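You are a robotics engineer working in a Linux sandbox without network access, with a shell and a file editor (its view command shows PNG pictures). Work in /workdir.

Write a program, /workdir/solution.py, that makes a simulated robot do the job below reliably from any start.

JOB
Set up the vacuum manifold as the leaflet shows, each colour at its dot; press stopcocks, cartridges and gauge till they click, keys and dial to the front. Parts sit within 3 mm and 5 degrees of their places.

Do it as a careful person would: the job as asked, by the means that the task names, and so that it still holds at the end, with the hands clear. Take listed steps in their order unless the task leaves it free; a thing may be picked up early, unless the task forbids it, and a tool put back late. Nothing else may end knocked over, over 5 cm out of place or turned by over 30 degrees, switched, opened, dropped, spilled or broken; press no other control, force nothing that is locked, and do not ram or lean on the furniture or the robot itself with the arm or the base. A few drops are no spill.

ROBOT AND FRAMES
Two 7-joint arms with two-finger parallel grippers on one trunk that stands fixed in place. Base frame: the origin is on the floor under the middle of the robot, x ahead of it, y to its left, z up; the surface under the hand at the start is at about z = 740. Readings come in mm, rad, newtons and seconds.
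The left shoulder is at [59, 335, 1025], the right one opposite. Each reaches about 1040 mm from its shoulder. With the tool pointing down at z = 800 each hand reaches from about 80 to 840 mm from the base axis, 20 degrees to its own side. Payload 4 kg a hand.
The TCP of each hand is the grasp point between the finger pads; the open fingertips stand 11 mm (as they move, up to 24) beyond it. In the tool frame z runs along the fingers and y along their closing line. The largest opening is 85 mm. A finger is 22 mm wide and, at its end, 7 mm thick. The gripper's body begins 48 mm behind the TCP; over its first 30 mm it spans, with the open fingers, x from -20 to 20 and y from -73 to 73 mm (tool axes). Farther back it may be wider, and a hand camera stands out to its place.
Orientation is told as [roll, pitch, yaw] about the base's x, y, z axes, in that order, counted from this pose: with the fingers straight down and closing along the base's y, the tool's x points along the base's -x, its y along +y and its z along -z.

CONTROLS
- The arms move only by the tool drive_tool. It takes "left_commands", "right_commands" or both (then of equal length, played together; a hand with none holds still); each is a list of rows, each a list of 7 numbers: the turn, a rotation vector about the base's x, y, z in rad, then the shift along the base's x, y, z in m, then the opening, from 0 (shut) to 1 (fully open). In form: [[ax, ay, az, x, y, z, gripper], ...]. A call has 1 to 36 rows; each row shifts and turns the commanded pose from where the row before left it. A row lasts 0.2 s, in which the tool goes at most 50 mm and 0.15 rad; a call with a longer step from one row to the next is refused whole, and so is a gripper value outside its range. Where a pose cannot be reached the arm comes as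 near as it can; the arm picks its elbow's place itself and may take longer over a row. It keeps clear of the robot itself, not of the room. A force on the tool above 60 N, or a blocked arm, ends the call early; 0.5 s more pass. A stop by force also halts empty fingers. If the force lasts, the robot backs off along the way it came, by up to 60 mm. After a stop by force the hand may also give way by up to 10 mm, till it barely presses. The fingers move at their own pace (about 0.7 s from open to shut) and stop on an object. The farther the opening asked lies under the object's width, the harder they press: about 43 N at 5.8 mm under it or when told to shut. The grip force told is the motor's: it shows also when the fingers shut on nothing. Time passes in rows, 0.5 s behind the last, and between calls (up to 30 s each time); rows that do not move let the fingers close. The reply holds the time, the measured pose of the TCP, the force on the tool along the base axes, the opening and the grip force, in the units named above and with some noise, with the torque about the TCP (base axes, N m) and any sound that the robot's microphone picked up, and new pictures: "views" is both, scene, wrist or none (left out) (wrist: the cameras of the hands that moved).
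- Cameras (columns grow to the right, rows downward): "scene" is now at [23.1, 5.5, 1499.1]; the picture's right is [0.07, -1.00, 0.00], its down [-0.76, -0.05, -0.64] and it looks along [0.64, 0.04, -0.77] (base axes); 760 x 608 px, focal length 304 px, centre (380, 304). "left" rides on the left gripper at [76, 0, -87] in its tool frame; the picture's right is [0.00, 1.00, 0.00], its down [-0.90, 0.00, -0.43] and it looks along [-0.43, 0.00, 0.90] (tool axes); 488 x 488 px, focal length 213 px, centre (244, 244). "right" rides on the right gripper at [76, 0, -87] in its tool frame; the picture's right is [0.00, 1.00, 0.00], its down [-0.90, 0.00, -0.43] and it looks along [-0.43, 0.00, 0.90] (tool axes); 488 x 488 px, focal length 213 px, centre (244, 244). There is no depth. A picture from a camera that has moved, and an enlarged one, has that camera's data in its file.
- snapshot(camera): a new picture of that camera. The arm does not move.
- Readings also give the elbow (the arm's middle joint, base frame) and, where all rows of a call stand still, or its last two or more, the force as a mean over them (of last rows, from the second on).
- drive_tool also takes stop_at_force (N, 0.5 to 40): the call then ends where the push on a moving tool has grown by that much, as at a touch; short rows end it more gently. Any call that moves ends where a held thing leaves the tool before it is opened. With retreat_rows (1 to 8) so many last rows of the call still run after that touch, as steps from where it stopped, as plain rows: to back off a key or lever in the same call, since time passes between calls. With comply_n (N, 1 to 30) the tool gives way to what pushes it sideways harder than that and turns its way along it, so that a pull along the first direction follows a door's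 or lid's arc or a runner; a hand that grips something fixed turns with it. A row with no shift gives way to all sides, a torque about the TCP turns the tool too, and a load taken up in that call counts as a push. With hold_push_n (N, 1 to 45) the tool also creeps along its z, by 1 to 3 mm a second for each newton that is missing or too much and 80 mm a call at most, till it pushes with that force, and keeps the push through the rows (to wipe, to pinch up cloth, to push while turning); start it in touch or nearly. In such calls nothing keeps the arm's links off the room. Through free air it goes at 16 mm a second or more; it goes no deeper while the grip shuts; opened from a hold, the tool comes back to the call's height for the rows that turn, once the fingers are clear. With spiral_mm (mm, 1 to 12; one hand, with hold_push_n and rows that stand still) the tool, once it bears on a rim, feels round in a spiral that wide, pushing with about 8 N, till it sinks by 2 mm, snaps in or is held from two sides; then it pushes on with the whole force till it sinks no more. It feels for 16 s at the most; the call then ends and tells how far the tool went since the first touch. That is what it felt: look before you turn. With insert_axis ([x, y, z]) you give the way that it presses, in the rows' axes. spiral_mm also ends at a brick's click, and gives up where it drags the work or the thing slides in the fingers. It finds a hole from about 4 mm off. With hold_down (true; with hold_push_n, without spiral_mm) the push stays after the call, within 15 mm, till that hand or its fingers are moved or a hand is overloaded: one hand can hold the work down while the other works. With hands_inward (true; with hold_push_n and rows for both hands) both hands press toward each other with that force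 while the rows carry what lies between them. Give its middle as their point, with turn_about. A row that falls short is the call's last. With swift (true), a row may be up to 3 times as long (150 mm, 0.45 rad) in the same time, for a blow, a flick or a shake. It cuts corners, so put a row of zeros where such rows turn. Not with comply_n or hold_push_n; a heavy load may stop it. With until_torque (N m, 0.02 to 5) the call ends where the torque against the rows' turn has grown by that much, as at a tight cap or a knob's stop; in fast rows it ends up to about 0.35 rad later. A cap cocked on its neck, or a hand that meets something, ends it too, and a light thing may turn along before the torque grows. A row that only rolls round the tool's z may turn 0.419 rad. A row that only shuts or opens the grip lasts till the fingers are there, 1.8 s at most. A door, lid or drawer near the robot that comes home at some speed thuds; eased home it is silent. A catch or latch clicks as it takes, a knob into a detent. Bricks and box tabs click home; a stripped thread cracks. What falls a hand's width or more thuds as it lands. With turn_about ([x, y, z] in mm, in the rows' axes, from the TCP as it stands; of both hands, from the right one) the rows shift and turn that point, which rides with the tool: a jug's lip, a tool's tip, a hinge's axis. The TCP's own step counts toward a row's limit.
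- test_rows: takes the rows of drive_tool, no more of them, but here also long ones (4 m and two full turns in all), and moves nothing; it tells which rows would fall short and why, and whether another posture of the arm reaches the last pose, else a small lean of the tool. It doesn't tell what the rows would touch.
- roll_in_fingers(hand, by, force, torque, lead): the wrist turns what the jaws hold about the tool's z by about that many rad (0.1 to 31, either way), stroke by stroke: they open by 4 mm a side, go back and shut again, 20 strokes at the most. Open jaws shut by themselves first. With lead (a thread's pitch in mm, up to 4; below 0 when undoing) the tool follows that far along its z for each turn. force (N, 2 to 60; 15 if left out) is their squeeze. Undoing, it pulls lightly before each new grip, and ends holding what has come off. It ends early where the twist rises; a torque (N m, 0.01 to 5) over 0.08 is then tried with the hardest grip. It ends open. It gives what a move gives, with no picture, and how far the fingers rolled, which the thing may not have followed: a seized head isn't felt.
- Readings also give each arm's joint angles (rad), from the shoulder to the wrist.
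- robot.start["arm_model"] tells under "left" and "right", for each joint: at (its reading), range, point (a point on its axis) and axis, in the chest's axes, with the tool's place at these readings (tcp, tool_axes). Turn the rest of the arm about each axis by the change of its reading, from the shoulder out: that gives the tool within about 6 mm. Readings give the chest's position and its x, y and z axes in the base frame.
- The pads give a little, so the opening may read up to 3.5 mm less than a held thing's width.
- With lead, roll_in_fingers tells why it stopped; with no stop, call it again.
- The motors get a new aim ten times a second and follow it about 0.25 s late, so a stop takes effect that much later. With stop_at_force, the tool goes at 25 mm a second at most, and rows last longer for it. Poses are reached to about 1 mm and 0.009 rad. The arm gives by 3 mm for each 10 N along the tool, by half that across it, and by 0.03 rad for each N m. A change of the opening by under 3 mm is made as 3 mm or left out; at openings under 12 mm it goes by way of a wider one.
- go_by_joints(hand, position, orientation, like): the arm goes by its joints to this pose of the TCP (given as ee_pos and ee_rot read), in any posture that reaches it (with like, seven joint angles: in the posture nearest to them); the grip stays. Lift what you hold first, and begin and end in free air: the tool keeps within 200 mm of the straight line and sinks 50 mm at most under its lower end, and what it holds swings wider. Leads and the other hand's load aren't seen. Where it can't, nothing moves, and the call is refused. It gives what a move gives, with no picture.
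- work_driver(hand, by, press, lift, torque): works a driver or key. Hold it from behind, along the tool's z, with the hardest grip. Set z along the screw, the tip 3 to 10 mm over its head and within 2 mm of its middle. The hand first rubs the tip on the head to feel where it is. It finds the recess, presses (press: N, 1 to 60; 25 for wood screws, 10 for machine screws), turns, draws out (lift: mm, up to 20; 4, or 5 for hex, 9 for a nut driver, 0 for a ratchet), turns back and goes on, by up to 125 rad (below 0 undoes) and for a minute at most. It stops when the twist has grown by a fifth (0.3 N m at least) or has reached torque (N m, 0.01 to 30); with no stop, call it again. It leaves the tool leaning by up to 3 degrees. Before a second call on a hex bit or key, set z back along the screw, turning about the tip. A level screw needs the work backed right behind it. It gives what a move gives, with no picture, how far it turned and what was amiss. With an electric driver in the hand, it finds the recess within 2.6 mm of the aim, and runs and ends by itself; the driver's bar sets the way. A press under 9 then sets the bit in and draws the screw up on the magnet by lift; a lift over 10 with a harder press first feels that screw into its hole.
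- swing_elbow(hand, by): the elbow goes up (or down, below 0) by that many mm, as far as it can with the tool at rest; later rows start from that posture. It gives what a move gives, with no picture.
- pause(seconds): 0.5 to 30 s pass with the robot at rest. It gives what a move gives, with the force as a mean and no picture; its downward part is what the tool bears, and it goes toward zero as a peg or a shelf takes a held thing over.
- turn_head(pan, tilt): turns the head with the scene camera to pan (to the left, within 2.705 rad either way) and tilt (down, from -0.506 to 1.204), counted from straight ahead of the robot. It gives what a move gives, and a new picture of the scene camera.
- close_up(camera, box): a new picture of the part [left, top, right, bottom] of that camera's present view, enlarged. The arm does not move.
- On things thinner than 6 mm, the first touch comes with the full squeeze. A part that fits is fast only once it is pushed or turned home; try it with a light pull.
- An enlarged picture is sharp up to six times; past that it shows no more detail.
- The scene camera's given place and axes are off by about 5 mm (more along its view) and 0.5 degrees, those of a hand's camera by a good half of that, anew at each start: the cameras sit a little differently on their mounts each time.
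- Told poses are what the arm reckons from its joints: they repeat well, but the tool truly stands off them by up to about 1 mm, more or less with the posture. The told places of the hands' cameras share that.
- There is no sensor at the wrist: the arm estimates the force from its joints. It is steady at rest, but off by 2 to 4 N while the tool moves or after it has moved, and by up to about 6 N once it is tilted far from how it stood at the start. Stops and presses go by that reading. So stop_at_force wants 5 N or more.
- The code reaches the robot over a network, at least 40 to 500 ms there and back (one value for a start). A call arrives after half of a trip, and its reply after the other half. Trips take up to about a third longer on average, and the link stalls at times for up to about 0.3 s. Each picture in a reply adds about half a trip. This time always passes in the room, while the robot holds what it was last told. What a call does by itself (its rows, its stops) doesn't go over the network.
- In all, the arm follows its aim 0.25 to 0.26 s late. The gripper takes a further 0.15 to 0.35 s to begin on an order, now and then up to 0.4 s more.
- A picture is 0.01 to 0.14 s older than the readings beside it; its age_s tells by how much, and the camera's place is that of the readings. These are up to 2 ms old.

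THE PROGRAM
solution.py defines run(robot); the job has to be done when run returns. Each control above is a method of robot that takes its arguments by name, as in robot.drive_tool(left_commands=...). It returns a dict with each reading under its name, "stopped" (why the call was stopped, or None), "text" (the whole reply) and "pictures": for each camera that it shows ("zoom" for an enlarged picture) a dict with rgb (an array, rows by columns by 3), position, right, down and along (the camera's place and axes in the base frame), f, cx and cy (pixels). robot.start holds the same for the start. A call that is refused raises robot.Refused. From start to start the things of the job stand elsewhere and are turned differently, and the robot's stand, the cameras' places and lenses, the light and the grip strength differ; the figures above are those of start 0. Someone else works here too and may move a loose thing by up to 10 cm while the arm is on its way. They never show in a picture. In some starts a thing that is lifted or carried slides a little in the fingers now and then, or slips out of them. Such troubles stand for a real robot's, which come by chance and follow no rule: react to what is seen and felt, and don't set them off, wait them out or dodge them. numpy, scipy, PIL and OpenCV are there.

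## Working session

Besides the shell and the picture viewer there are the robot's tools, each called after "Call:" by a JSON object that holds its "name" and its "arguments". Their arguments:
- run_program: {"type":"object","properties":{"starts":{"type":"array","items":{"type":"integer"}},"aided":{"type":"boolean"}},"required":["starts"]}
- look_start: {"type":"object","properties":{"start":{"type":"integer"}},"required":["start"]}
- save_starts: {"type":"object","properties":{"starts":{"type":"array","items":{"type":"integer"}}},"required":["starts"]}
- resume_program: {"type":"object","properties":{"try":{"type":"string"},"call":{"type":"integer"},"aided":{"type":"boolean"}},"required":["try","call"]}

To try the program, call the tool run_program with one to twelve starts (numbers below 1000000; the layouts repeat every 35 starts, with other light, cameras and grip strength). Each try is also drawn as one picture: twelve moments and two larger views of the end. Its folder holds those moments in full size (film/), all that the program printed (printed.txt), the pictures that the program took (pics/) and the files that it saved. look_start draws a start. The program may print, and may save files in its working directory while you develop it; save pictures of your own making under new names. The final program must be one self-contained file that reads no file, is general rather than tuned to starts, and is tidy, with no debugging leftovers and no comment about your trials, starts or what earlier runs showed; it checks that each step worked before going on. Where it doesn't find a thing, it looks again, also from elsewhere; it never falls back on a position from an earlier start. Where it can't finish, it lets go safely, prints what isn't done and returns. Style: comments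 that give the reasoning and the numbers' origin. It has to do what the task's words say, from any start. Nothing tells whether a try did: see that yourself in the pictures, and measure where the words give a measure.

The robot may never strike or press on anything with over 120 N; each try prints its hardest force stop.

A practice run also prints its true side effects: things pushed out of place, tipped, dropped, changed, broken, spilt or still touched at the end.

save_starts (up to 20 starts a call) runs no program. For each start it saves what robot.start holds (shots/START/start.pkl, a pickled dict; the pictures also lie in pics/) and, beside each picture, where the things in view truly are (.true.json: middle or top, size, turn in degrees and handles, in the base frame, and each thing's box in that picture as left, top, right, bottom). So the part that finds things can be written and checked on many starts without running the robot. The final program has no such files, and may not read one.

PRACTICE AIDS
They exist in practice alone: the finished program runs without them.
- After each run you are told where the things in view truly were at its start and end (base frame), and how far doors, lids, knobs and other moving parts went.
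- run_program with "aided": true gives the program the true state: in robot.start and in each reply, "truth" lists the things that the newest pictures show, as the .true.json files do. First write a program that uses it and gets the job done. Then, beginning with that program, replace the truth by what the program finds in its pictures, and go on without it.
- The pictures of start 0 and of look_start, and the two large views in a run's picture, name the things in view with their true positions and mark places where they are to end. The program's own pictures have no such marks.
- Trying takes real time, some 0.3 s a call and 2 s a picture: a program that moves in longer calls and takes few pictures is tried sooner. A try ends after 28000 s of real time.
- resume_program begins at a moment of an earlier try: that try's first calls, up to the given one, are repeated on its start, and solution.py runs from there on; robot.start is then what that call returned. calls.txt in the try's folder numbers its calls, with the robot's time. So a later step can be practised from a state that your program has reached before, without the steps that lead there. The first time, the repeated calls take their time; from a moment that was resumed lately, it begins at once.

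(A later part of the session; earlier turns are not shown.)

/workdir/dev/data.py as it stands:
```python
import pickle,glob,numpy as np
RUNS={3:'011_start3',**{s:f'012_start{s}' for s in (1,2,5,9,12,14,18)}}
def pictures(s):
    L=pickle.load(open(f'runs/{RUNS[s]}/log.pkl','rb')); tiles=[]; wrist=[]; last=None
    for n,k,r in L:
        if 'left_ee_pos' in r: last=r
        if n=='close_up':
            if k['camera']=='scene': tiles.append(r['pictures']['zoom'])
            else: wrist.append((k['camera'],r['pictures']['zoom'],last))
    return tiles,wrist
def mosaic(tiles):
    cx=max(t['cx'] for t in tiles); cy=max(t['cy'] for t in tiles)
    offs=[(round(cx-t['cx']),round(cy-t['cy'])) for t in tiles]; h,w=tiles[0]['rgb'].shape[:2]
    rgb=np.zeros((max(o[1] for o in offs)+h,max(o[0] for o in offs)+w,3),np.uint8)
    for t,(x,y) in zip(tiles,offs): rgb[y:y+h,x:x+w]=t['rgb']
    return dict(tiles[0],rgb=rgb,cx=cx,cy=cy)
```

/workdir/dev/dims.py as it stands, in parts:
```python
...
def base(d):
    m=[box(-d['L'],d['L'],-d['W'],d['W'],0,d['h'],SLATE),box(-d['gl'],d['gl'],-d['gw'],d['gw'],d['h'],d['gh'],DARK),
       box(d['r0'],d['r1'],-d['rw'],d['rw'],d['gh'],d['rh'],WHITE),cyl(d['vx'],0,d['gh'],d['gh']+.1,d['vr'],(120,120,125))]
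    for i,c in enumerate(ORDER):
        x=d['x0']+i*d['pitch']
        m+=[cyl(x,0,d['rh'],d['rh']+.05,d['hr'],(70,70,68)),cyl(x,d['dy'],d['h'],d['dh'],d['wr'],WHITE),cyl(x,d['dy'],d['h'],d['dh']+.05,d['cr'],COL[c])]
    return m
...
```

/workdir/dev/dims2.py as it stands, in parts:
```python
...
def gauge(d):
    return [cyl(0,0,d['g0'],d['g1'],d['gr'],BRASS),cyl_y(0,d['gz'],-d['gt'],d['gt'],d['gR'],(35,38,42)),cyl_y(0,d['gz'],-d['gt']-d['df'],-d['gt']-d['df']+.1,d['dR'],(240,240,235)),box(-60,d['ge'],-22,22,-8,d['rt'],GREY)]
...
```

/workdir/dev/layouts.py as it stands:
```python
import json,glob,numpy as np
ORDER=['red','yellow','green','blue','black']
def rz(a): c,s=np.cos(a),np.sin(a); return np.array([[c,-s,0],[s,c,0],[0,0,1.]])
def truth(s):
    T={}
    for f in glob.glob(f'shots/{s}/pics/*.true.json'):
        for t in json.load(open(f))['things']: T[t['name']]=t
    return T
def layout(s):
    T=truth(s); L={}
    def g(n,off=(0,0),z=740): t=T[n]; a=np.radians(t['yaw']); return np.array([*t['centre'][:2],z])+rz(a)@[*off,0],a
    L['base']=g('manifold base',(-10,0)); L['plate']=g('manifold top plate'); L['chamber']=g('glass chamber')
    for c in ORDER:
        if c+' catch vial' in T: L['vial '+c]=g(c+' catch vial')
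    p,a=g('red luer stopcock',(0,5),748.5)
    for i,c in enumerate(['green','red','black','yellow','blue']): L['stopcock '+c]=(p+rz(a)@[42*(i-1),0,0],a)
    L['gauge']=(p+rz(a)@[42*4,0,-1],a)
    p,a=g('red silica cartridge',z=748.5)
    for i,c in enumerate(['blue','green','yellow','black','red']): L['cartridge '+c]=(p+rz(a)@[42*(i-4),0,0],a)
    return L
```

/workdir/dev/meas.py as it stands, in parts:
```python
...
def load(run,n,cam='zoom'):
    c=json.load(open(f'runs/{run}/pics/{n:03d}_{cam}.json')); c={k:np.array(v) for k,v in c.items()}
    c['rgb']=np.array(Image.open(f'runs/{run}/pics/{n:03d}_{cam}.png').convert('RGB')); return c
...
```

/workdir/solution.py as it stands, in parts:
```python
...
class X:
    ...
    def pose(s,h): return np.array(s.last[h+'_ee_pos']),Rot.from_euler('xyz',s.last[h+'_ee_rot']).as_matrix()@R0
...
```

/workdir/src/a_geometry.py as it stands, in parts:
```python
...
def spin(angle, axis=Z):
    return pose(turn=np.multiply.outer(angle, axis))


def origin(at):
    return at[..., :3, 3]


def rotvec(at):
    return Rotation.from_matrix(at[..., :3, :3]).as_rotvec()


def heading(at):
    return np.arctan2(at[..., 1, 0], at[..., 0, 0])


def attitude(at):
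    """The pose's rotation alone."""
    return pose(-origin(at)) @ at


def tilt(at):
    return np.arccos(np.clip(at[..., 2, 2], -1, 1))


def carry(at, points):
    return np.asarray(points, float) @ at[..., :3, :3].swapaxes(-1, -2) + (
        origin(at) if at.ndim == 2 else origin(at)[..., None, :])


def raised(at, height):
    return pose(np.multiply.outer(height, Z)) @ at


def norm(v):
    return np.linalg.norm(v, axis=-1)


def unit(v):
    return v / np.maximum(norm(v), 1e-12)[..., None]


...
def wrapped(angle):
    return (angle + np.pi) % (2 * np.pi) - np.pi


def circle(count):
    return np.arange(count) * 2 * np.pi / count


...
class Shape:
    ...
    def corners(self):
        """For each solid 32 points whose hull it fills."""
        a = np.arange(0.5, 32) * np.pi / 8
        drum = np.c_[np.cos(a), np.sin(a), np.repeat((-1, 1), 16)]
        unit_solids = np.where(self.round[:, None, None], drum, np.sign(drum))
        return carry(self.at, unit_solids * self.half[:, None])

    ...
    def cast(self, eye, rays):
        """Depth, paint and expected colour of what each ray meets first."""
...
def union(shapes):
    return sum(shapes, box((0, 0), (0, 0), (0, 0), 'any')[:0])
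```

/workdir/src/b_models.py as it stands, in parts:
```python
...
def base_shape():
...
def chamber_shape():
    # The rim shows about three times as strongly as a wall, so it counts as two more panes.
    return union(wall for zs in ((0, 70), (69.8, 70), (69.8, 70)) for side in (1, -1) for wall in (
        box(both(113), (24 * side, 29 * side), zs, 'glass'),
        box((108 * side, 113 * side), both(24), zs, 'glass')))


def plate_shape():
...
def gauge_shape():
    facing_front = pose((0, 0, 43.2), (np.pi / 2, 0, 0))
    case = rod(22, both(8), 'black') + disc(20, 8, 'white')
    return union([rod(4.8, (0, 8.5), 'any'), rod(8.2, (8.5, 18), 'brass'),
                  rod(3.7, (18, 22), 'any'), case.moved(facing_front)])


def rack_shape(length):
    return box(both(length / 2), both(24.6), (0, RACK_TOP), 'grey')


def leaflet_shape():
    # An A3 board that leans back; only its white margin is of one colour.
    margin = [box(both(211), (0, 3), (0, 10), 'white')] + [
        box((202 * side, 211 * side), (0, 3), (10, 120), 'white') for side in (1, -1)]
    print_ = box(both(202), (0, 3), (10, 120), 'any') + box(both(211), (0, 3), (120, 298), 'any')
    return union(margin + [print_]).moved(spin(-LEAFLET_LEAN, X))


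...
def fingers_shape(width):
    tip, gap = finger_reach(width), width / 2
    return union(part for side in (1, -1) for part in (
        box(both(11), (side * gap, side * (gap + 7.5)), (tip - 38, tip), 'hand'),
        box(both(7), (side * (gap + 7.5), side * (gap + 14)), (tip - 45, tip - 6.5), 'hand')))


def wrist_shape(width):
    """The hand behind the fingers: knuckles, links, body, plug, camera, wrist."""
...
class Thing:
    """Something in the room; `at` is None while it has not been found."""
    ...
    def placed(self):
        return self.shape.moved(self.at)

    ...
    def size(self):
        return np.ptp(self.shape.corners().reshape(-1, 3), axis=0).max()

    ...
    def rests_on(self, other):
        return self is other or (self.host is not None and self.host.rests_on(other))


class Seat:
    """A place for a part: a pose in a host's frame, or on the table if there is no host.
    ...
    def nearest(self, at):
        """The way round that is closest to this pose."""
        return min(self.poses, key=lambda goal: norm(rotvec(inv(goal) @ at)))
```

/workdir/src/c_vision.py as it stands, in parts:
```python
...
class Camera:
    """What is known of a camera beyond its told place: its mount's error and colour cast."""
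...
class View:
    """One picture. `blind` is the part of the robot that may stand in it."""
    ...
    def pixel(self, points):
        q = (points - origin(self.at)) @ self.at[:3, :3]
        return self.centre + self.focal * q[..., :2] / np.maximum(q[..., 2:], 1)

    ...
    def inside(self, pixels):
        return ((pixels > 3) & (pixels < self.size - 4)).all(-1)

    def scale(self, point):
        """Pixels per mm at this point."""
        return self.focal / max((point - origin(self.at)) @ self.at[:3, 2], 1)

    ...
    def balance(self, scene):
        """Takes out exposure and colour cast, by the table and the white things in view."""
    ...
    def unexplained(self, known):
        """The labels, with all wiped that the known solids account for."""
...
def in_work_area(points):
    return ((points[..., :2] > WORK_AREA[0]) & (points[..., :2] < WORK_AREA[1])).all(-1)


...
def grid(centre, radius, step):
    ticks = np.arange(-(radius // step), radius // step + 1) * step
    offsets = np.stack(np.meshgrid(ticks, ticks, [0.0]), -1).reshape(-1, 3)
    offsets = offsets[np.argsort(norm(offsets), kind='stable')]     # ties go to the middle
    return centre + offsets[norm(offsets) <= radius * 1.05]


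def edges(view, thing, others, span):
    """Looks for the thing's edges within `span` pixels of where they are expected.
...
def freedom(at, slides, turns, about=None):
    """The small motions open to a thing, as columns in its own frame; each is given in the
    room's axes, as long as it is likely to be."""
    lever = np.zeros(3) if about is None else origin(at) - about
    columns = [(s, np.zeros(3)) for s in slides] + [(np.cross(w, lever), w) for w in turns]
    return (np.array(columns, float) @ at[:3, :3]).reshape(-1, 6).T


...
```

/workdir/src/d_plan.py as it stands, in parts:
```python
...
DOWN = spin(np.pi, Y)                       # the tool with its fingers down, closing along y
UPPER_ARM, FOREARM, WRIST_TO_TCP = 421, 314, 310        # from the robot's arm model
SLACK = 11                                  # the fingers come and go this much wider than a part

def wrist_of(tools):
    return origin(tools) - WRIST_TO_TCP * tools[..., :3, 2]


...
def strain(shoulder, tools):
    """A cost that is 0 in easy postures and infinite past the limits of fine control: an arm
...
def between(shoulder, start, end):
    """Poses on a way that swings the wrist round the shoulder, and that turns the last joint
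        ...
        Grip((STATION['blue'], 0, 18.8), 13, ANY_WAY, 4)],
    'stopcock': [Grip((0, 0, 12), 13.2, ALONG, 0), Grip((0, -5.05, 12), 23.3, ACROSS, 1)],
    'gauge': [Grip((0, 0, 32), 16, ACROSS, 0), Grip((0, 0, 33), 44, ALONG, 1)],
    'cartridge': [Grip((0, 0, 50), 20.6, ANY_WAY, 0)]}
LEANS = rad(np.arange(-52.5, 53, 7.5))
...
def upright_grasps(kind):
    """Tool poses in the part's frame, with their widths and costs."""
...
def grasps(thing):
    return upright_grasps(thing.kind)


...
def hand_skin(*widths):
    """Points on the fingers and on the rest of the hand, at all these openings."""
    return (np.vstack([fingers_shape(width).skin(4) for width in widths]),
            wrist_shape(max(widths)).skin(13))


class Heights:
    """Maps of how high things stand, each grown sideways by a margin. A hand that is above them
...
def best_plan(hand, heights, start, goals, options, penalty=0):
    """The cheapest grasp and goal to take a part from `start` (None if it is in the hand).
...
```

```bash
cd /workdir && sed -i 's/^SLACK = 11  /SLACK = 8   /' src/d_plan.py && cat > src/e_hand.py <<'E'

# --------------------------------------------------------------------- hands

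class Trouble(Exception):
    """A step did not work. The room's model is left so that it can be tried again."""


class Link:
    """Calls the robot, and keeps its latest readings and the clicks that it has heard."""

    def __init__(self, robot):
        self.robot, self.readings, self.clicks = robot, dict(robot.start), 0

    def __call__(self, control, **arguments):
        try:
            reply = getattr(self.robot, control)(**arguments)
        except self.robot.Refused as refusal:
            raise Trouble(f'{control} was refused: {refusal}') from refusal
        self.readings.update(reply)
        self.clicks += any(line.startswith('heard') and ('snap' in line or 'click' in line)
                           for line in reply['text'].splitlines())
        return reply


class Hand:
    FULL_WIDTH = 85
    GIVE = 0.7          # mm that the arm yields for each newton, as measured pressing down

    def __init__(self, link, side):
        self.link, self.side = link, side
        self.sign = 1 if side == 'left' else -1
        self.shoulder = np.array([59, 335 * self.sign, 1025])
        self.camera = Camera(shift=3, turn=0.35)
        self.lens = View(link.readings['pictures'][side], self.camera, None)
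        self.eye = inv(self.at) @ self.lens.told
        self.opening = self.FULL_WIDTH
        self.load = self.hold = None        # the thing held, and its pose in the tool's frame
        # Out of the other hand's way, out of the head's view, and short of the side wall.
        spot, yaw = ((380, 560, 1000), 215) if side == 'left' else ((420, -330, 1000), 180)
        self.rest = pose(spot, rad(yaw) * Z) @ DOWN

    def reading(self, name):
        return np.array(self.link.readings[f'{self.side}_{name}'], float)

    @property
    def at(self):
        turn = Rotation.from_euler('xyz', self.reading('ee_rot')).as_rotvec()
        return pose(self.reading('ee_pos'), turn) @ DOWN

    @property
    def width(self):
        return float(self.reading('grip_width'))

    @property
    def force(self):
        return self.reading('contact_force')

    @property
    def shape(self):
        return fingers_shape(self.width) + wrist_shape(self.width)

    def rows(self, poses, step=45):
        """Rows that lead through these poses, by at most `step` mm and 0.14 rad a row."""
        rows = []
        for a, b in zip(poses, poses[1:]):
            turn, shift = rotvec(b @ inv(a)), origin(b) - origin(a)
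            count = int(max(norm(shift) / step, norm(turn) / 0.14)) + 1
            rows += [[*(turn / count), *(shift / count / 1000), self.opening / self.FULL_WIDTH]] * count
        return rows

    def drive(self, rows, **options):
        """Plays the rows; tells why they were cut short, if they were."""
        stopped = None
        while rows and not stopped:
            commands = {f'{self.side}_commands': np.array(rows[:36]).tolist()}
            stopped = self.link('drive_tool', views='none', **commands, **options)['stopped']
            rows = rows[36:]
        if self.load:
            self.load.at = self.at @ self.hold
        return stopped

    def shift(self, by, step=45, **options):
        return self.drive(self.rows([np.eye(4), pose(by)], step), **options)

    def settle(self, goal, tries=3):
        """Closes in on a pose nearby. The motors' aims come in steps of 1 mm and 0.5 degrees,
        so half of that is as near as it is sure to get."""
        for _ in range(tries):
            miss = origin(goal) - origin(self.at)
            if max(*abs(miss[:2]), abs(miss[2]) / 2) < 0.55 and norm(rotvec(goal @ inv(self.at))) < 0.01:
                return
            if self.drive(self.rows([self.at, goal], 20)):
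                raise Trouble(f'the {self.side} hand was stopped')
        if norm(origin(goal) - origin(self.at)) > 2.5:
            raise Trouble(f'the {self.side} hand does not get there')

    def grip(self, opening):
        self.opening = min(opening, self.FULL_WIDTH)
        self.shift((0, 0, 0))

    def unload(self, free):
        """Backs off till the push is gone; `free` is the force read before the touch."""
        for _ in range(4):
            push = self.force - free
            if push[2] < 3:
                return
            self.shift(push * self.GIVE * (0.4, 0.4, 0.9), 8)

    def unwind(self):
        """The last joint starts near one end of its range; this brings it to the middle."""
        spot = np.maximum(origin(self.at), (-np.inf, -np.inf, 1000))
        bearing = np.arctan2(*(spot - self.shoulder)[1::-1])
        self.link('go_by_joints', hand=self.side, position=spot.tolist(),
                  orientation=[0, 0, float(wrapped(bearing + np.pi))],
                  like=[float(-self.sign * bearing), 0.5, 0, 1.5, 0, 1.2, 0])

    def raise_elbow(self):
        """The elbow drifts sideways as the hand turns; the planning counts on it being up."""
        way = unit(wrist_of(self.at) - self.shoulder)
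        elbow = self.reading('elbow') - self.shoulder
        if abs(unit(elbow - way * (elbow @ way)) @ unit(np.cross(way, Z))) > np.sin(rad(20)):
            self.link('swing_elbow', hand=self.side, by=150)

    def picture(self, points=None):
        """The whole view, or the square that holds these points, enlarged up to three times."""
        if points is None:
            return self.link('snapshot', camera=self.side)['pictures'][self.side]
        self.lens.told = self.at @ self.eye
        q, full = self.lens.pixel(points), self.lens.size.min()
        side = int(np.clip(np.ptp(q, axis=0).max(), full / 3, full))
        corner = np.clip((q.min(0) + q.max(0) - side) / 2, 0, full - side).astype(int)
        frame = [*corner.tolist(), *(corner + side).tolist()]
        return self.link('close_up', camera=self.side, box=frame)['pictures']['zoom']
E
cat > src/f_room.py <<'E'

# ---------------------------------------------------------------------- room

# A thing counts as found from this colour score and this share of its edges on. Right matches
# come to about twice as much; wrong ones fail at least one of the two.
SURE_SCORE, SURE_EDGES = 0.2, 0.45


def level(at, slide=6, turn=5):
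    """The freedom of something that stands at a known height."""
    return freedom(at, [slide * X, slide * Y], [rad(turn) * Z])


class Room:
    """Knows where everything is, keeps that up to date, and moves the hands through it."""

    def __init__(self, link):
        self.link = link
        self.hands = [Hand(link, side) for side in ('left', 'right')]
        self.camera = Camera(shift=6, turn=0.5)
        self.base, self.plate = Thing('base', base_shape()), Thing('plate', plate_shape())
        self.chamber, self.gauge = Thing('chamber', chamber_shape()), Thing('gauge', gauge_shape())
        self.leaflet = Thing('leaflet', leaflet_shape())
        self.racks = [Thing('rack', rack_shape(length)) for length in (273, 242)]
        self.vials, self.stopcocks, self.cartridges = (
            [Thing(kind, shape(colour), colour) for colour in COLOURS] for kind, shape in (
                ('vial', vial_shape), ('stopcock', stopcock_shape), ('cartridge', cartridge_shape)))
        # In the order in which they are looked for: what is found can't be taken for the rest.
        self.things = [self.base, self.plate, self.leaflet, *self.racks, self.gauge,
                       *self.stopcocks, *self.cartridges, self.chamber, *self.vials]

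    # ---- the model

    def solids(self, without=()):
        return union(t.placed for t in self.things if t.at is not None and t not in without)

    def stack(self, thing):
        """The thing with all that stands in it."""
        return [t for t in self.things if t.rests_on(thing) and t.at is not None]

    def move(self, thing, to):
        change = to @ inv(thing.at)
        for member in self.stack(thing):
            member.at = change @ member.at

    def whole(self, thing):
        """A stand-in that has the shape of the thing's whole stack."""
        shape = union(t.shape.moved(inv(thing.at) @ t.at) for t in self.stack(thing))
        stand_in = Thing(thing.kind, shape, thing.colour, thing.at)
        stand_in.host = thing.host
        return stand_in

    def heights(self, hand, without=()):
        other = self.hands[hand is self.hands[0]]
        return Heights(self.solids([hand.load, *without]) + other.shape.moved(other.rest),
                       self.leaflet)

    # ---- moving

    def clear_height(self, hand, heights, tools, *openings):
        """How far the hand with its load has to rise from these poses to pass over everything."""
        points = np.vstack(hand_skin(round(hand.width), *openings))
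        if hand.load:
            points = np.vstack([points, carry(hand.hold, hand.load.shape.skin(6))])
        return heights.lift(carry(tools, points), 15) + 15

    def travel(self, hand, goal, opening=None):
        """Goes straight up, across at a clear height and straight down."""
        other = self.hands[hand is self.hands[0]]
        if goal is not hand.rest and norm(origin(other.at) - origin(other.rest)) > 20:
            self.travel(other, other.rest)
        way = between(hand.shoulder, hand.at, goal)
        opening = opening or hand.opening
        lift = self.clear_height(hand, self.heights(hand), way, opening or round(hand.width))
        cruise = np.max((way[:, 2, 3] + lift)[lift > 0], initial=0)
        if cruise > 1150:
            raise Trouble(f'there is no way for the {hand.side} hand')
        way[:, 2, 3] = np.maximum(way[:, 2, 3], cruise)
        # The arm rounds corners off, so it waits a row at each.
        step = 30 if hand.load else 45
        rows = hand.rows([hand.at, way[0], way[0]], step)
        hand.opening = opening
        stopped = hand.drive(rows + hand.rows([*way, way[-1], goal], step))
        if stopped or norm(origin(hand.at) - origin(goal)) > 10:
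            raise Trouble(f'the {hand.side} hand did not get there ({stopped})')
        hand.raise_elbow()

    def park(self):
        for hand in sorted(self.hands, key=lambda h: -norm(origin(h.at) - origin(h.rest))):
            if norm(origin(hand.at) - origin(hand.rest)) > 20:
                self.travel(hand, hand.rest)

    # ---- looking

    def view(self, hand, points=None):
        picture = hand.picture(points)
        return View(picture, hand.camera, hand.shape.moved(hand.at)).balance(self.solids())

    def overview(self):
        """The table as the head sees it, enlarged four times, put together from six tiles."""
        self.park()
        tiles = [[self.link('close_up', camera='scene', box=[u, v, u + 190, v + 152])['pictures']['zoom']
                  for u in (95, 285, 475)] for v in (140, 292)]
        picture = dict(tiles[0][0], rgb=np.vstack([np.hstack([t['rgb'] for t in row]) for row in tiles]))
        blind = union(hand.shape.moved(hand.at) for hand in self.hands)
        return View(picture, self.camera, blind).balance(self.solids())

    def viewpoint(self, hand, thing, attitudes):
        """(cost, tool pose) for a good look at a thing: near, in the clear part of the picture,
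        and from about 35 degrees off the vertical, since a vial's band shows only from the side."""
        middle, reach = thing.middle, 140 + 0.4 * thing.size
        spots = np.vstack([grid(middle + height * Z, 150, 50) for height in (60, 100, 140, 180)])
        tools = (pose(spots)[:, None] @ attitudes).reshape(-1, 4, 4)
        eyes = tools @ hand.eye
        sight = middle - origin(eyes)
        right, down, along = (dot(sight, eyes[:, :3, i]) for i in range(3))
        slant = np.arccos(-unit(sight)[:, 2])
        along = np.maximum(along, 1)
        cost = (strain(hand.shoulder, tools) + ((norm(sight) - reach) / 50) ** 2
                + ((slant - rad(35)) / rad(12)) ** 2
                + (right / along / 0.4) ** 2 + ((down / along + 0.2) / 0.25) ** 2)
        heights, skin = self.heights(hand), thing.placed.skin(thing.size / 8)
        others = self.solids(self.stack(thing))
        best = np.inf, None
        for i in np.argsort(cost)[:80]:
            if cost[i] >= best[0]:
                break
            if self.clear_height(hand, heights, tools[i], hand.FULL_WIDTH) <= 0:
                rays = skin - origin(eyes[i])
                hidden = others.cast(origin(eyes[i]), unit(rays))[0] < norm(rays) - 3
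                best = min(best, (cost[i] + 8 * hidden.mean(), tools[i]), key=lambda b: b[0])
        return best

    def look_at(self, thing, hand=None, twists=(-60, 0, 60)):
        """Takes a hand to where it sees the thing well; gives that hand."""
        options = []
        for hand in [hand] if hand else self.hands:
            outward = spin(np.arctan2(*(thing.middle - hand.shoulder)[1::-1]))
            attitudes = np.array([outward @ spin(rad(lean), Y) @ spin(rad(180 + twist)) @ DOWN
                                  for lean in (15, 0, -15, -30, -45) for twist in twists])
            options.append((*self.viewpoint(hand, thing, attitudes), hand))
        _, tool, hand = min(options, key=lambda option: option[0])
        if tool is None:
            raise Trouble(f'there is no view of the {thing.name}')
        self.travel(hand, tool)
        return hand

    def measure(self, view, thing, motions, reach=3):
        """Fits the thing to a view from up to `reach` mm off; tells whether that worked."""
        trial = Thing(thing.kind, thing.shape, thing.colour, thing.at)
        span = int(np.clip(reach * view.scale(thing.middle), 4, 30))
        share = fit([view], {trial: motions}, self.solids([thing]),
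                    spans=(span, max(span // 2, 4), 4, 3))[trial]
        if share > SURE_EDGES:
            self.move(thing, trial.at)
        return share > SURE_EDGES

    def spot(self, view, thing, stances, places, labels=None):
        """Searches coarsely, then finely, then fits; tells whether the thing was found."""
        before = thing.at
        if labels is None:
            labels = view.unexplained(self.solids(self.stack(thing)))
        model = thing if before is None else self.whole(thing)
        _, at = search(view, labels, model, stances, places)
        turns = rad([0, -2, 2, -4, 4] if thing.size > 100 else [0])
        score, at = search(view, labels, model, spin(turns) @ attitude(at), grid(origin(at), 5, 1))
        if score < SURE_SCORE:
            return False
        if before is None:
            thing.at = at
        self.move(thing, at)
        if self.measure(view, thing, level(at)):
            return True
        if before is None:
            thing.at = None
        else:
            self.move(thing, before)
        return False

    def track(self, view, thing, radius):
        """Looks for a thing within this distance of where it was."""
        step, turns = 1.5 if radius < 20 else 3, np.zeros(1)
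        if thing.kind not in ROUND or tilt(thing.at) > 0.5:
            turns = rad([0, -4, 4]) if radius < 40 else circle(60)
        return self.spot(view, thing, spin(turns) @ attitude(thing.at),
                         grid(origin(thing.at), radius, step))

    def review(self, view):
        """Follows whatever this view shows to have been moved; tells whether there was any."""
        moved = False
        for thing in self.things:
            if thing.at is None or thing.host or any(thing is hand.load for hand in self.hands):
                continue
            if not view.inside(view.pixel(thing.middle)):
                continue
            labels = view.unexplained(self.solids(self.stack(thing)))
            score, _ = search(view, labels, self.whole(thing), [attitude(thing.at)],
                              grid(origin(thing.at), 6, 1.5))
            if score < -0.2:
                moved = True
                if not self.track(view, thing, 120):
                    self.lose(thing)
        return moved

    def lose(self, thing):
        """Forgets where a thing is, but not where the things in it are relative to it."""
        self.move(thing, pose((0, 0, -1000)))

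    def is_lost(self, thing):
        return thing.at is None or thing.at[2, 3] < 0

    def find(self, view, thing):
        """Looks all over the table for a thing that stands on it."""
        small = thing.size < 100
        places = grid(np.append(WORK_AREA.mean(0), TABLE_Z), 700, 3 if small else 6)
        stances = spin(np.zeros(1) if thing.kind in ROUND else circle(60))
        if thing is self.leaflet:
            places, stances = places + 200 * X, spin(rad(np.arange(-120, -59, 3)))
        places = places[(in_work_area(places) | (thing is self.leaflet))
                        & view.inside(view.pixel(places))]
        if thing is not self.leaflet and not self.is_lost(self.leaflet):
            free = Heights(self.solids(), self.leaflet).lift(places[:, None], 2) < 1
            places = places[free]
        return len(places) > 0 and self.spot(view, thing, stances, places)

    def fill_rack(self, view, rack, parts):
        """Tells which of these parts is in which of the rack's slots, by their colours."""
        slots = pose(np.outer(SLOTS[parts[0].kind], X) + (RACK_TOP - ENTRY[parts[0].kind]) * Z)
        labels = view.unexplained(self.solids([rack, *parts]))
        for part in parts:
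            part.host = rack
        scores = np.array([[search(view, labels, part, [attitude(rack.at)], grid(origin(at), 4, 1))[0]
                            for at in rack.at @ slots] for part in parts])
        for i, k in zip(*linear_sum_assignment(-scores)):
            if scores[i, k] > SURE_SCORE:
                parts[i].at, parts[i].home = rack.at @ slots[k], Seat(rack, slots[k], turns=24)

    def take_stock(self, view):
        """Looks in this view for all that is not known."""
        for thing in self.things:
            if thing is self.racks[0] and self.gauge.home is None:
                # The long rack is told from the short one, and end from end, by its gauge.
                seat = pose((*SLOTS['gauge'], 0, RACK_TOP - ENTRY['gauge']))
                pair = Thing('rack', thing.shape + self.gauge.shape.moved(seat))
                thing.at = pair.at if self.find(view, pair) else None
            elif thing.kind in PUSH_FITS and thing.home is None:
                rack = self.racks[thing.kind == 'cartridge']
                if thing.at is None and not self.is_lost(rack):
                    self.fill_rack(view, rack, [t for t in self.things
                                                if t.kind == thing.kind and t.home is None])
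            elif self.is_lost(thing) and thing.host is None:
                self.find(view, thing)

    def missing(self):
        return [thing for thing in self.things if self.is_lost(thing)]

    def survey(self):
        """Finds all that is not known: with the head, then from the hands. Gives the head's view."""
        overview = self.overview()
        self.review(overview)
        self.take_stock(overview)
        for x, y in ((480, 420), (740, 420), (740, 150), (480, 150), (480, -180), (740, -180)):
            if not self.missing():
                break
            hand = self.look_at(Thing('table', rod(130, (0, 1), 'any'), at=pose((x, y, TABLE_Z))))
            self.take_stock(self.view(hand))
        if self.missing():
            raise Trouble('not found: ' + ', '.join(thing.name for thing in self.missing()))
        return overview

    def calibrate(self, overview):
        """Works out how the three cameras sit. Seen with a hand turned three ways, the base
        seems to wander by that camera's offset; the fit stops that. Tells whether it worked."""
        views, seen = [overview], []
        for hand, twist in itertools.product(self.hands, (-75, 0, 75)):
            self.look_at(self.base, hand, [twist])
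            views.append(self.view(hand, self.base.placed.corners().reshape(-1, 3)))
            before = self.base.at
            if not self.track(views[-1], self.base, 30):
                return False
            if not seen:
                # Most of the head camera's error shows as one shift of the whole table.
                shift, self.base.at = pose(origin(self.base.at) - origin(before)), before
                self.camera.mount = inv(overview.told) @ shift @ overview.at
                for thing in self.things:
                    thing.at = shift @ thing.at
            seen.append(origin(self.base.at))
        if np.ptp(seen, axis=0).max() > 15:
            return False
        marks = {thing: Thing(thing.kind, thing.shape, at=thing.at)
                 for thing in (self.base, self.plate, *self.racks)}
        shares = fit(views, {mark: level(mark.at) for mark in marks.values()}, self.solids(marks),
                     [self.camera] + [hand.camera for hand in self.hands], spans=(14, 10, 6, 4, 3))
        for thing, mark in marks.items():
            self.move(thing, mark.at)
        for thing in (self.leaflet, self.chamber, *self.vials):
            self.track(overview, thing, 10)
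        return shares[marks[self.base]] > SURE_EDGES
E
cat > src/g_job.py <<'E'

# ----------------------------------------------------------------------- job

ATTEMPTS = 6        # for each part


class Job:
    def __init__(self, robot):
        self.link = Link(robot)
        self.room = room = Room(self.link)
        # The leaflet's steps 2 to 7. Step 1 only shows the base, which stays where it stands.
        self.steps = [
            {t: Seat(room.base, pose((STATION[t.colour], 0, 21)), turns=24) for t in room.vials},
            {room.chamber: Seat(room.base, pose((0, 0, 14)), turns=2)},
            {room.plate: Seat(room.chamber, pose((0, 0, 65)))},
            {t: Seat(room.plate, pose((STATION[t.colour], 0, 19)), clicks=True) for t in room.stopcocks},
            {room.gauge: Seat(room.plate, pose((GAUGE_STATION, 0, 19.5)), clicks=True)},
            {t: Seat(host, pose((0, 0, 25)), turns=24, clicks=True)
             for t, host in zip(room.cartridges, room.stopcocks)}]
        self.done = []

    def prepare(self):
        room = self.room
        for hand in room.hands:
            hand.unwind()
        for hand in room.hands:
            hand.drive(hand.rows(between(hand.shoulder, hand.at, hand.rest)))
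            hand.raise_elbow()
        self.link('turn_head', pan=0.14, tilt=0.9)      # to the middle of the work area
        for _ in range(3):
            if room.calibrate(room.survey()):
                return
            room.lose(room.base)
        raise Trouble('the cameras do not agree on where the base is')

    # ---- choosing

    def choose(self, thing, goals, penalty=0):
        room = self.room
        return min((best_plan(hand, room.heights(hand, [thing]), thing.at, goals, grasps(thing), penalty)
                    for hand in room.hands), key=lambda plan: plan.cost)

    def stopovers(self, thing, seat):
        """Places to set a part down and take it anew, and what the second leg would cost."""
        room = self.room
        if thing.home:
            slots = {t.home for t in room.things if t.kind == thing.kind
                     and (t is thing or t.host is not t.home.host)}
            seats = [Seat(slot.host, slot.local @ spin(a)) for slot in slots for a in circle(12)]
        else:
            # Between the things that stand on it there is sure to be table.
            hull = cv2.convexHull(room.solids().corners()[..., :2].reshape(-1, 2).astype(np.float32))
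            spots = [p for p in grid(origin(room.base.at), 400, 50)
                     if cv2.pointPolygonTest(hull, tuple(p[:2]), True) > thing.size / 4]
            poses = (pose(spots)[:, None] @ spin(circle(1 if thing.kind in ROUND else 8))).reshape(-1, 4, 4)
            heights = room.heights(room.hands[0], [thing])
            seats = [Seat(None, at) for at in
                     poses[heights.lift(carry(poses, thing.shape.skin(15)), 25) < 1]]
        tools, _, costs = upright_grasps(thing.kind)
        starts = np.array([s.at for s in seats]).reshape(-1, 1, 4, 4)
        onward = np.min([(costs + strain(h.shoulder, starts @ tools)
                          + strain(h.shoulder, seat.poses[:, None] @ tools).min(0)).min(1)
                         for h in room.hands], 0)
        return seats, onward

    def plan(self, thing, seat):
        """A plan and the seat that it leads to: the part's own, or else a stopover."""
        direct = self.choose(thing, seat.poses)
        if direct.cost > 7:
            seats, onward = self.stopovers(thing, seat)
            relay = self.choose(thing, np.array([s.at for s in seats]).reshape(-1, 4, 4), onward + 3)
            if relay.cost < direct.cost:
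                return relay, seats[relay.goal]
        if np.isinf(direct.cost):
            raise Trouble(f'there is no way to take the {thing.name}')
        return direct, seat

    # ---- taking

    def pick(self, thing, seat):
        """Takes the part up; gives the hand and the seat that it is bound for."""
        room = self.room
        plan, _ = self.plan(thing, seat)
        _, tool = room.viewpoint(plan.hand, thing, attitude(thing.at @ plan.grasp)[None])
        if tool is None:
            room.look_at(thing, plan.hand)
        else:
            room.travel(plan.hand, tool, plan.width + SLACK)
        self.refresh(plan.hand, thing)
        plan, seat = self.plan(thing, seat)
        hand, heights = plan.hand, room.heights(plan.hand)
        tool = thing.at @ plan.grasp
        above = heights.lift(carry(tool, np.vstack(hand_skin(plan.width, plan.width + SLACK))), 8) + 12
        room.travel(hand, raised(tool, above), plan.width + SLACK)
        # A last look, from where the arm's own error is nearly that of the grasp.
        view = room.view(hand, self.around(thing))
        slant = np.arccos(unit(origin(view.at) - thing.middle)[2])
        if (thing.kind != 'vial' or slant > rad(18)) and not room.track(view, thing, 6):
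            raise Trouble(f'the {thing.name} is not where it was')
        tool = thing.at @ plan.grasp
        hand.settle(raised(tool, above))
        if hand.shift((origin(tool) - origin(hand.at)) * Z, 5, stop_at_force=10):
            hand.shift(above * Z)
            raise Trouble(f'the fingers met something over the {thing.name}')
        hand.settle(tool, tries=2)
        hand.grip(0)
        if abs(hand.width - plan.width + 0.5) > 3:
            width = hand.width
            hand.grip(max(width, plan.width) + SLACK)
            hand.shift(above * Z, 20)
            raise Trouble(f'the fingers shut to {width} mm, which is not the {thing.name}')
        # The fingers have centred the part; its height is still that of its seat.
        hold = inv(hand.at) @ thing.at
        pinch = origin(hold @ plan.grasp)
        thing.at = hand.at @ pose(-pinch[1] * Y) @ hold
        room.measure(room.view(hand, self.around(thing)), thing, level(thing.at, 1, 4))
        hand.load, hand.hold, thing.host = thing, inv(hand.at) @ thing.at, None
        hand.shift((ENTRY[thing.kind] + 5) * Z, 6)
        return hand, seat

    def around(self, *things):
        """Points that frame these things with some room to spare."""
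        return np.vstack([thing.middle + (thing.size / 2 + 15) * np.vstack([np.eye(3), -np.eye(3)])
                          for thing in things])

    def refresh(self, hand, thing):
        """Measures a thing from where the hand is, and checks on all else in view."""
        room = self.room
        view = room.view(hand)
        room.review(view)
        if room.missing() or not (room.track(view, thing, 12) or (
                room.track(view, thing.root, 120) and room.track(view, thing, 12))):
            if not room.missing():
                room.lose(thing.root)
            raise Trouble(f'something near the {thing.name} has been moved')

    # ---- putting

    def sight(self, hand, seat):
        """Measures the part in the hand and its seat in one picture, so that the camera's error
        drops out of the difference."""
        room, thing = self.room, hand.load
        mark = Thing('seat', rod(30, (0, 1), 'any'), at=raised(seat.at, ENTRY[thing.kind]))
        view = room.view(hand, self.around(thing, mark))
        frame = seat.host if seat.host not in (room.chamber, *room.stopcocks) else seat.host.host
        if frame and not room.measure(view, frame, level(frame.at, 3, 2), reach=5):
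            self.refresh(hand, frame)
        axes = hand.at[:3, :3].T
        pinch = carry(hand.at, (0, 0, 12))
        motions = freedom(thing.at, [0.5 * axes[1], 0.5 * np.cross(axes[1], Z), 0.3 * Z],
                          [rad(0.5) * axes[1], rad(3) * Z], about=pinch)
        if not room.measure(view, thing, motions, reach=2):
            raise Trouble(f'the {thing.name} does not show between the fingers')
        hand.hold = inv(hand.at) @ thing.at

    def approach(self, hand, seat):
        """Brings the part to 4 mm over its seat's mouth, looking twice on the way."""
        room, thing = self.room, hand.load
        for _ in range(3):
            option = inv(hand.hold)[None], [round(hand.width)], np.zeros(1)
            plan = best_plan(hand, room.heights(hand), None, seat.poses, option)
            if np.isinf(plan.cost):
                raise Trouble(f'the {thing.name} does not go to its place held like this')
            goal = seat.poses[plan.goal]
            above = room.clear_height(hand, room.heights(hand), goal @ plan.grasp)
            room.travel(hand, raised(goal @ plan.grasp, above))
            self.sight(hand, seat)
            if norm(origin(seat.at) - origin(goal)) < 8:
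                break
        else:
            raise Trouble(f'the place of the {thing.name} keeps moving')
        entry = ENTRY[thing.kind] if seat.host else 0
        hand.settle(raised(seat.nearest(thing.at) @ inv(hand.hold), above), tries=2)
        if hand.shift((entry + 4 - above) * Z, 5, stop_at_force=10):
            hand.shift(20 * Z)
            raise Trouble(f'the {thing.name} met something on its way down')
        self.sight(hand, seat)

    def enter(self, hand, seat):
        """Lowers the part into its seat. Where it meets the rim, it tries in rings around.
        Gives the force that was read before the touch."""
        thing = hand.load
        entry = ENTRY[thing.kind] if seat.host else 0
        tool = seat.nearest(thing.at) @ inv(hand.hold)
        rings = [r * spin(circle(count))[:, :3, 0] for r, count in ((0, 1), (1.2, 6), (2.4, 10))]
        for offset in np.vstack(rings):
            hand.settle(raised(pose(offset) @ tool, entry + 3))
            free = hand.force
            # Aimed 5 mm too deep, the soft arm bears on the seat, or on the rim, with a few newtons.
            sunk = hand.at[2, 3] - tool[2, 3] + 5
            hand.shift(-sunk * Z, 2, stop_at_force=8)
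            if hand.at[2, 3] - tool[2, 3] < max(2.5, entry / 2 - 0.5):
                return free
            hand.unload(free)
            hand.shift((tool[2, 3] + entry + 3 - hand.at[2, 3]) * Z, 10)
        raise Trouble(f'the {thing.name} does not go in')

    def press(self, hand, free, most):
        """Pushes down by about 4 N at a time till something clicks; tells whether it did."""
        clicks, start = self.link.clicks, hand.at[2, 3]
        for _ in range(25):
            push = hand.force - free
            if push[2] > most or hand.at[2, 3] < start - 4:
                break
            # The arm swerves under load; easing that off keeps the push straight.
            hand.shift(np.append(0.2 * push[:2], -3), 3)
            if self.link.clicks > clicks:
                break
        hand.unload(free)
        return self.link.clicks > clicks

    def place(self, hand, seat):
        """Puts the part in and lets go; tells whether it clicked."""
        thing, clicks = hand.load, self.link.clicks
        self.approach(hand, seat)
        free = self.enter(hand, seat)
        if seat.clicks and self.link.clicks == clicks:
            self.press(hand, free, 50)
        hand.unload(free)
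        hand.load, thing.host, thing.at = None, seat.host, seat.nearest(thing.at)
        if thing.kind == 'chamber' and seat.host:
            thing.at = seat.at      # it is the same both ways round; the plate's seat is not
        hand.grip(hand.width + SLACK)
        hand.shift(max(self.room.clear_height(hand, self.room.heights(hand), hand.at), 10) * Z, 12)
        return self.link.clicks > clicks

    def check(self, hand, thing, seat):
        """Measures how the part sits; the job allows 3 mm and 5 degrees."""
        room = self.room
        view = room.view(room.look_at(thing, hand), self.around(thing))
        frame = seat.host if seat.host not in (room.chamber, *room.stopcocks) else seat.host.host
        room.measure(view, frame, level(frame.at, 3, 2), reach=5)
        loose = freedom(thing.at, [0.5 * X, 0.5 * Y, 3 * Z], rad([2 * X, 2 * Y, 5 * Z]))
        if not room.measure(view, thing, loose, reach=4):
            raise Trouble(f'the {thing.name} does not show in its place')
        error = inv(seat.nearest(thing.at)) @ thing.at
        turn = tilt(error) if thing.kind in ROUND else norm(rotvec(error))
        print(thing.name, origin(error).round(1), np.degrees(rotvec(error)).round(1), np.degrees(turn).round(1))
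        thing.at = seat.nearest(thing.at)

    def install(self, thing, seat):
        room = self.room
        for _ in range(ATTEMPTS):
            try:
                if room.missing():
                    room.survey()
                hand = next((h for h in room.hands if h.load is thing), None)
                if hand is None:
                    hand, bound = self.pick(thing, seat)
                clicked = self.place(hand, bound)
                if bound is seat:
                    print(thing.name, 'clicked', clicked)
                    self.check(hand, thing, seat)
                    return
            except Trouble as trouble:
                print(trouble)
        raise Trouble(f'gave up on the {thing.name}')

    def work(self):
        self.prepare()
        for step in self.steps:
            # Within a step the order is free: the easiest part first makes room for the others.
            while todo := [thing for thing in step if thing not in self.done]:
                thing = min(todo, key=lambda t: self.choose(t, step[t].poses).cost)
                self.install(thing, step[thing])
                self.done.append(thing)


def run(robot):
    job = Job(robot)
    try:
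        job.work()
    except Trouble as trouble:
        print(trouble)
    job.room.park()
E
cat > dev/debug.py <<'E'


# ---- development hooks
import pickle, time, os, traceback
np.set_printoptions(precision=2, suppress=True, linewidth=220)
_log = open('log.txt', 'w', buffering=1)
_n = [0]
def L(*a): print(*a, file=_log)
_print = print
def print(*a, **k):
    _print(*a, **k)
    if 'file' not in k: _print('>>>', *a, file=_log)
_call = Link.__call__
def _logged(self, control, **k):
    _n[0] += 1
    r = _call(self, control, **k)
    side = k.get('hand') or ('left' if 'left_commands' in k else 'right' if 'right_commands' in k else None)
    if side:
        rows = np.array(k.get(side + '_commands', [[0] * 7]))
        extra = [l for l in r['text'].split('\n') if l and not l.startswith(('left', 'right', 'chest', 'head', 'clock'))]
        L(_n[0], f"t{r['clock']:.0f}", side[0], control[:5], len(rows), (rows[:, 3:6].sum(0) * 1000).round(1), 'at', r[side + '_ee_pos'], 'F', r[side + '_contact_force'], 'w', r[side + '_grip_width'], r[side + '_grip_force'], *( ['q', r[side + '_joint angles']] if len(rows) > 12 else []), *extra)
    else: L(_n[0], control, k)
    return r
Link.__call__ = _logged
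_fit = fit
os.makedirs('ov', exist_ok=True)
_k = [0]
def fit(views, loose, others, cameras=(), **k):
    before = {t: t.at for t in loose}
    q = _fit(views, loose, others, cameras, **k)
    for t in loose:
        L('   fit', t.name, f'q{q[t]:.2f}', 'd', origin(t.at) - origin(before[t]), np.degrees(rotvec(t.at @ inv(before[t]))).round(1), 'at', origin(t.at).round(1), np.degrees(heading(t.at)).round(1))
    for c in cameras: L('   mount', origin(c.mount), np.degrees(rotvec(c.mount)))
    if len(views) == 1:
        v = views[0]
        if not hasattr(v, 'canvas'): v.canvas = np.clip(v.rgb[..., ::-1], 0, 255).astype(np.uint8).copy(); v.number = _n[0]
        for t in loose:
            P, _, _ = edges(v, t, others, 3)
            for p in v.pixel(P): cv2.circle(v.canvas, tuple(np.round(p).astype(int).tolist()), 1, (255, 0, 255) if q[t] > SURE_EDGES else (0, 0, 255), -1)
        cv2.imwrite(f'ov/{v.number:03d}.jpg', v.canvas)
    return q
_search = search
def search(view, labels, thing, stances, places):
    s, at = _search(view, labels, thing, stances, places)
    if len(places) != 49 or s < 0.1: L('   search', thing.name, len(places), f'{s:.2f}', origin(at).round(1))
    return s, at
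def _wrap(cls, name):
    f = getattr(cls, name)
    def g(self, *a, **k):
        L(f'== {name}', *[x.name if isinstance(x, Thing) else x.side for x in a if isinstance(x, (Thing, Hand))], f'cpu{time.process_time():.0f}')
        r = f(self, *a, **k)
        if name == 'plan': L('   plan', r[0].hand.side, f'cost {r[0].cost:.1f} width {r[0].width} lean {np.degrees(tilt(r[0].grasp @ DOWN)):.0f}', 'direct' if r[1] is a[1] else 'relay')
        return r
    setattr(cls, name, g)
for _c, _names in ((Job, 'install pick plan approach enter press check'), (Room, 'survey calibrate')):
    for _name in _names.split(): _wrap(_c, _name)
_run = run
def run(robot):
    try: _run(robot)
    except Exception: print(traceback.format_exc())
E
cat > dev/build.sh <<'E'
#!/bin/bash
# usage: build.sh [extra files appended]
cd /workdir; cat src/*.py "$@" > solution.py; python3 -m py_compile solution.py && wc -l solution.py; rm -rf __pycache__
E
chmod +x dev/build.sh; dev/build.sh dev/debug.py
cat > dev/t3.py <<'E'
from lib import *
from data import *
from layouts import layout
import time,pickle
class Rb: Refused=Exception
ims=[]
_s=search
def search(view,labels,thing,stances,places):
    r=_s(view,labels,thing,stances,places); S.setdefault(thing.name,[]).append(round(float(r[0]),2)); return r
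for s in map(int,sys.argv[1:]):
    L=layout(s); rb=Rb(); rb.start=pickle.load(open(f'shots/{s}/start.pkl','rb')); room=Room(Link(rb)); S={}
    t,wr=pictures(s); v=View(mosaic(t),room.camera,union([])).balance(box((0,1),(0,1),(-2,-1),'any')); t0=time.time()
    room.take_stock(v); off=origin(room.base.at)-L['base'][0]; out=[]
    for t in room.things:
        k=' '.join(t.name.split()[::-1])
        if t.at is None: out.append(f'{t.name} MISSING {S.get(t.name)}')
        elif k in L: e=norm(origin(t.at)-L[k][0]-off); out.append(f'{t.kind[0]}{e:.0f}/{max(S[t.name])}'+(' WRONG' if e>8 else ''))
        else: out.append(f'{t.name} {origin(t.at)[:2].round()} {np.degrees(heading(t.at)):.0f} {S[t.name][-1]}')
    print(s,f'{time.time()-t0:.0f}s',*out)
E
python3 dev/t3.py 1 2 3 5 9 12 14 18
```

```text
1569 solution.pyTraceback (most recent call last):
  File "/workdir/dev/t3.py", line 13, in <module>
    room.take_stock(v); off=origin(room.base.at)-L['base'][0]; out=[]
                            ~~~~~~^^^^^^^^^^^^^^
  File "/workdir/src/a_geometry.py", line 33, in origin
    return at[..., :3, 3]
           ~~^^^^^^^^^^^^
TypeError: 'NoneType' object is not subscriptable
```

```bash
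cd /workdir && sed -i 's/room.take_stock(v); off/room.take_stock(v); room.base.at is None and print(S); off/' dev/t3.py && python3 dev/t3.py 1 2>&1 | head -3
```

```text
{}
Traceback (most recent call last):
  File "/workdir/dev/t3.py", line 13, in <module>
```

```bash
cd /workdir && sed -i 's/^for s in map/import lib; lib.search=search\n_f=fit\ndef fit(*a,**k):\n    q=_f(*a,**k)\n    for t in q: S.setdefault(t.name,[]).append(f"q{q[t]:.2f}")\n    return q\nlib.fit=fit\nfor s in map/; s/{max(S\[t.name\])}/{S[t.name][-2:] if t.host is None else max(S[t.name])}/' dev/t3.py && python3 dev/t3.py 1 2>&1 | head -3
```

```text
{'base': [0.3, 0.35, 'q0.15'], 'plate': [0.24, 0.47, 'q0.98'], 'leaflet': [0.55, 0.83, 'q0.88'], 'rack': [0.34, 0.32, 'q0.23', 0.71, 0.9, 'q0.75'], 'red cartridge': [0.48, -0.34, -0.47, -0.38, -0.36], 'yellow cartridge': [-0.45, -0.34, 0.52, -0.38, -0.36], 'green cartridge': [-0.45, -0.34, -0.47, 0.5, -0.36], 'blue cartridge': [-0.45, -0.34, -0.47, -0.38, 0.44], 'black cartridge': [-0.45, 0.42, -0.47, -0.38, -0.31], 'chamber': [0.82, 0.69, 'q0.93'], 'red vial': [0.67, 0.73, 'q1.00'], 'yellow vial': [0.67, 0.64, 'q0.85'], 'green vial': [0.53, 0.78, 'q0.88'], 'blue vial': [0.28, 0.4, 'q0.91'], 'black vial': [0.61, 0.59, 'q0.99']}
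Traceback (most recent call last):
  File "/workdir/dev/t3.py", line 20, in <module>
```

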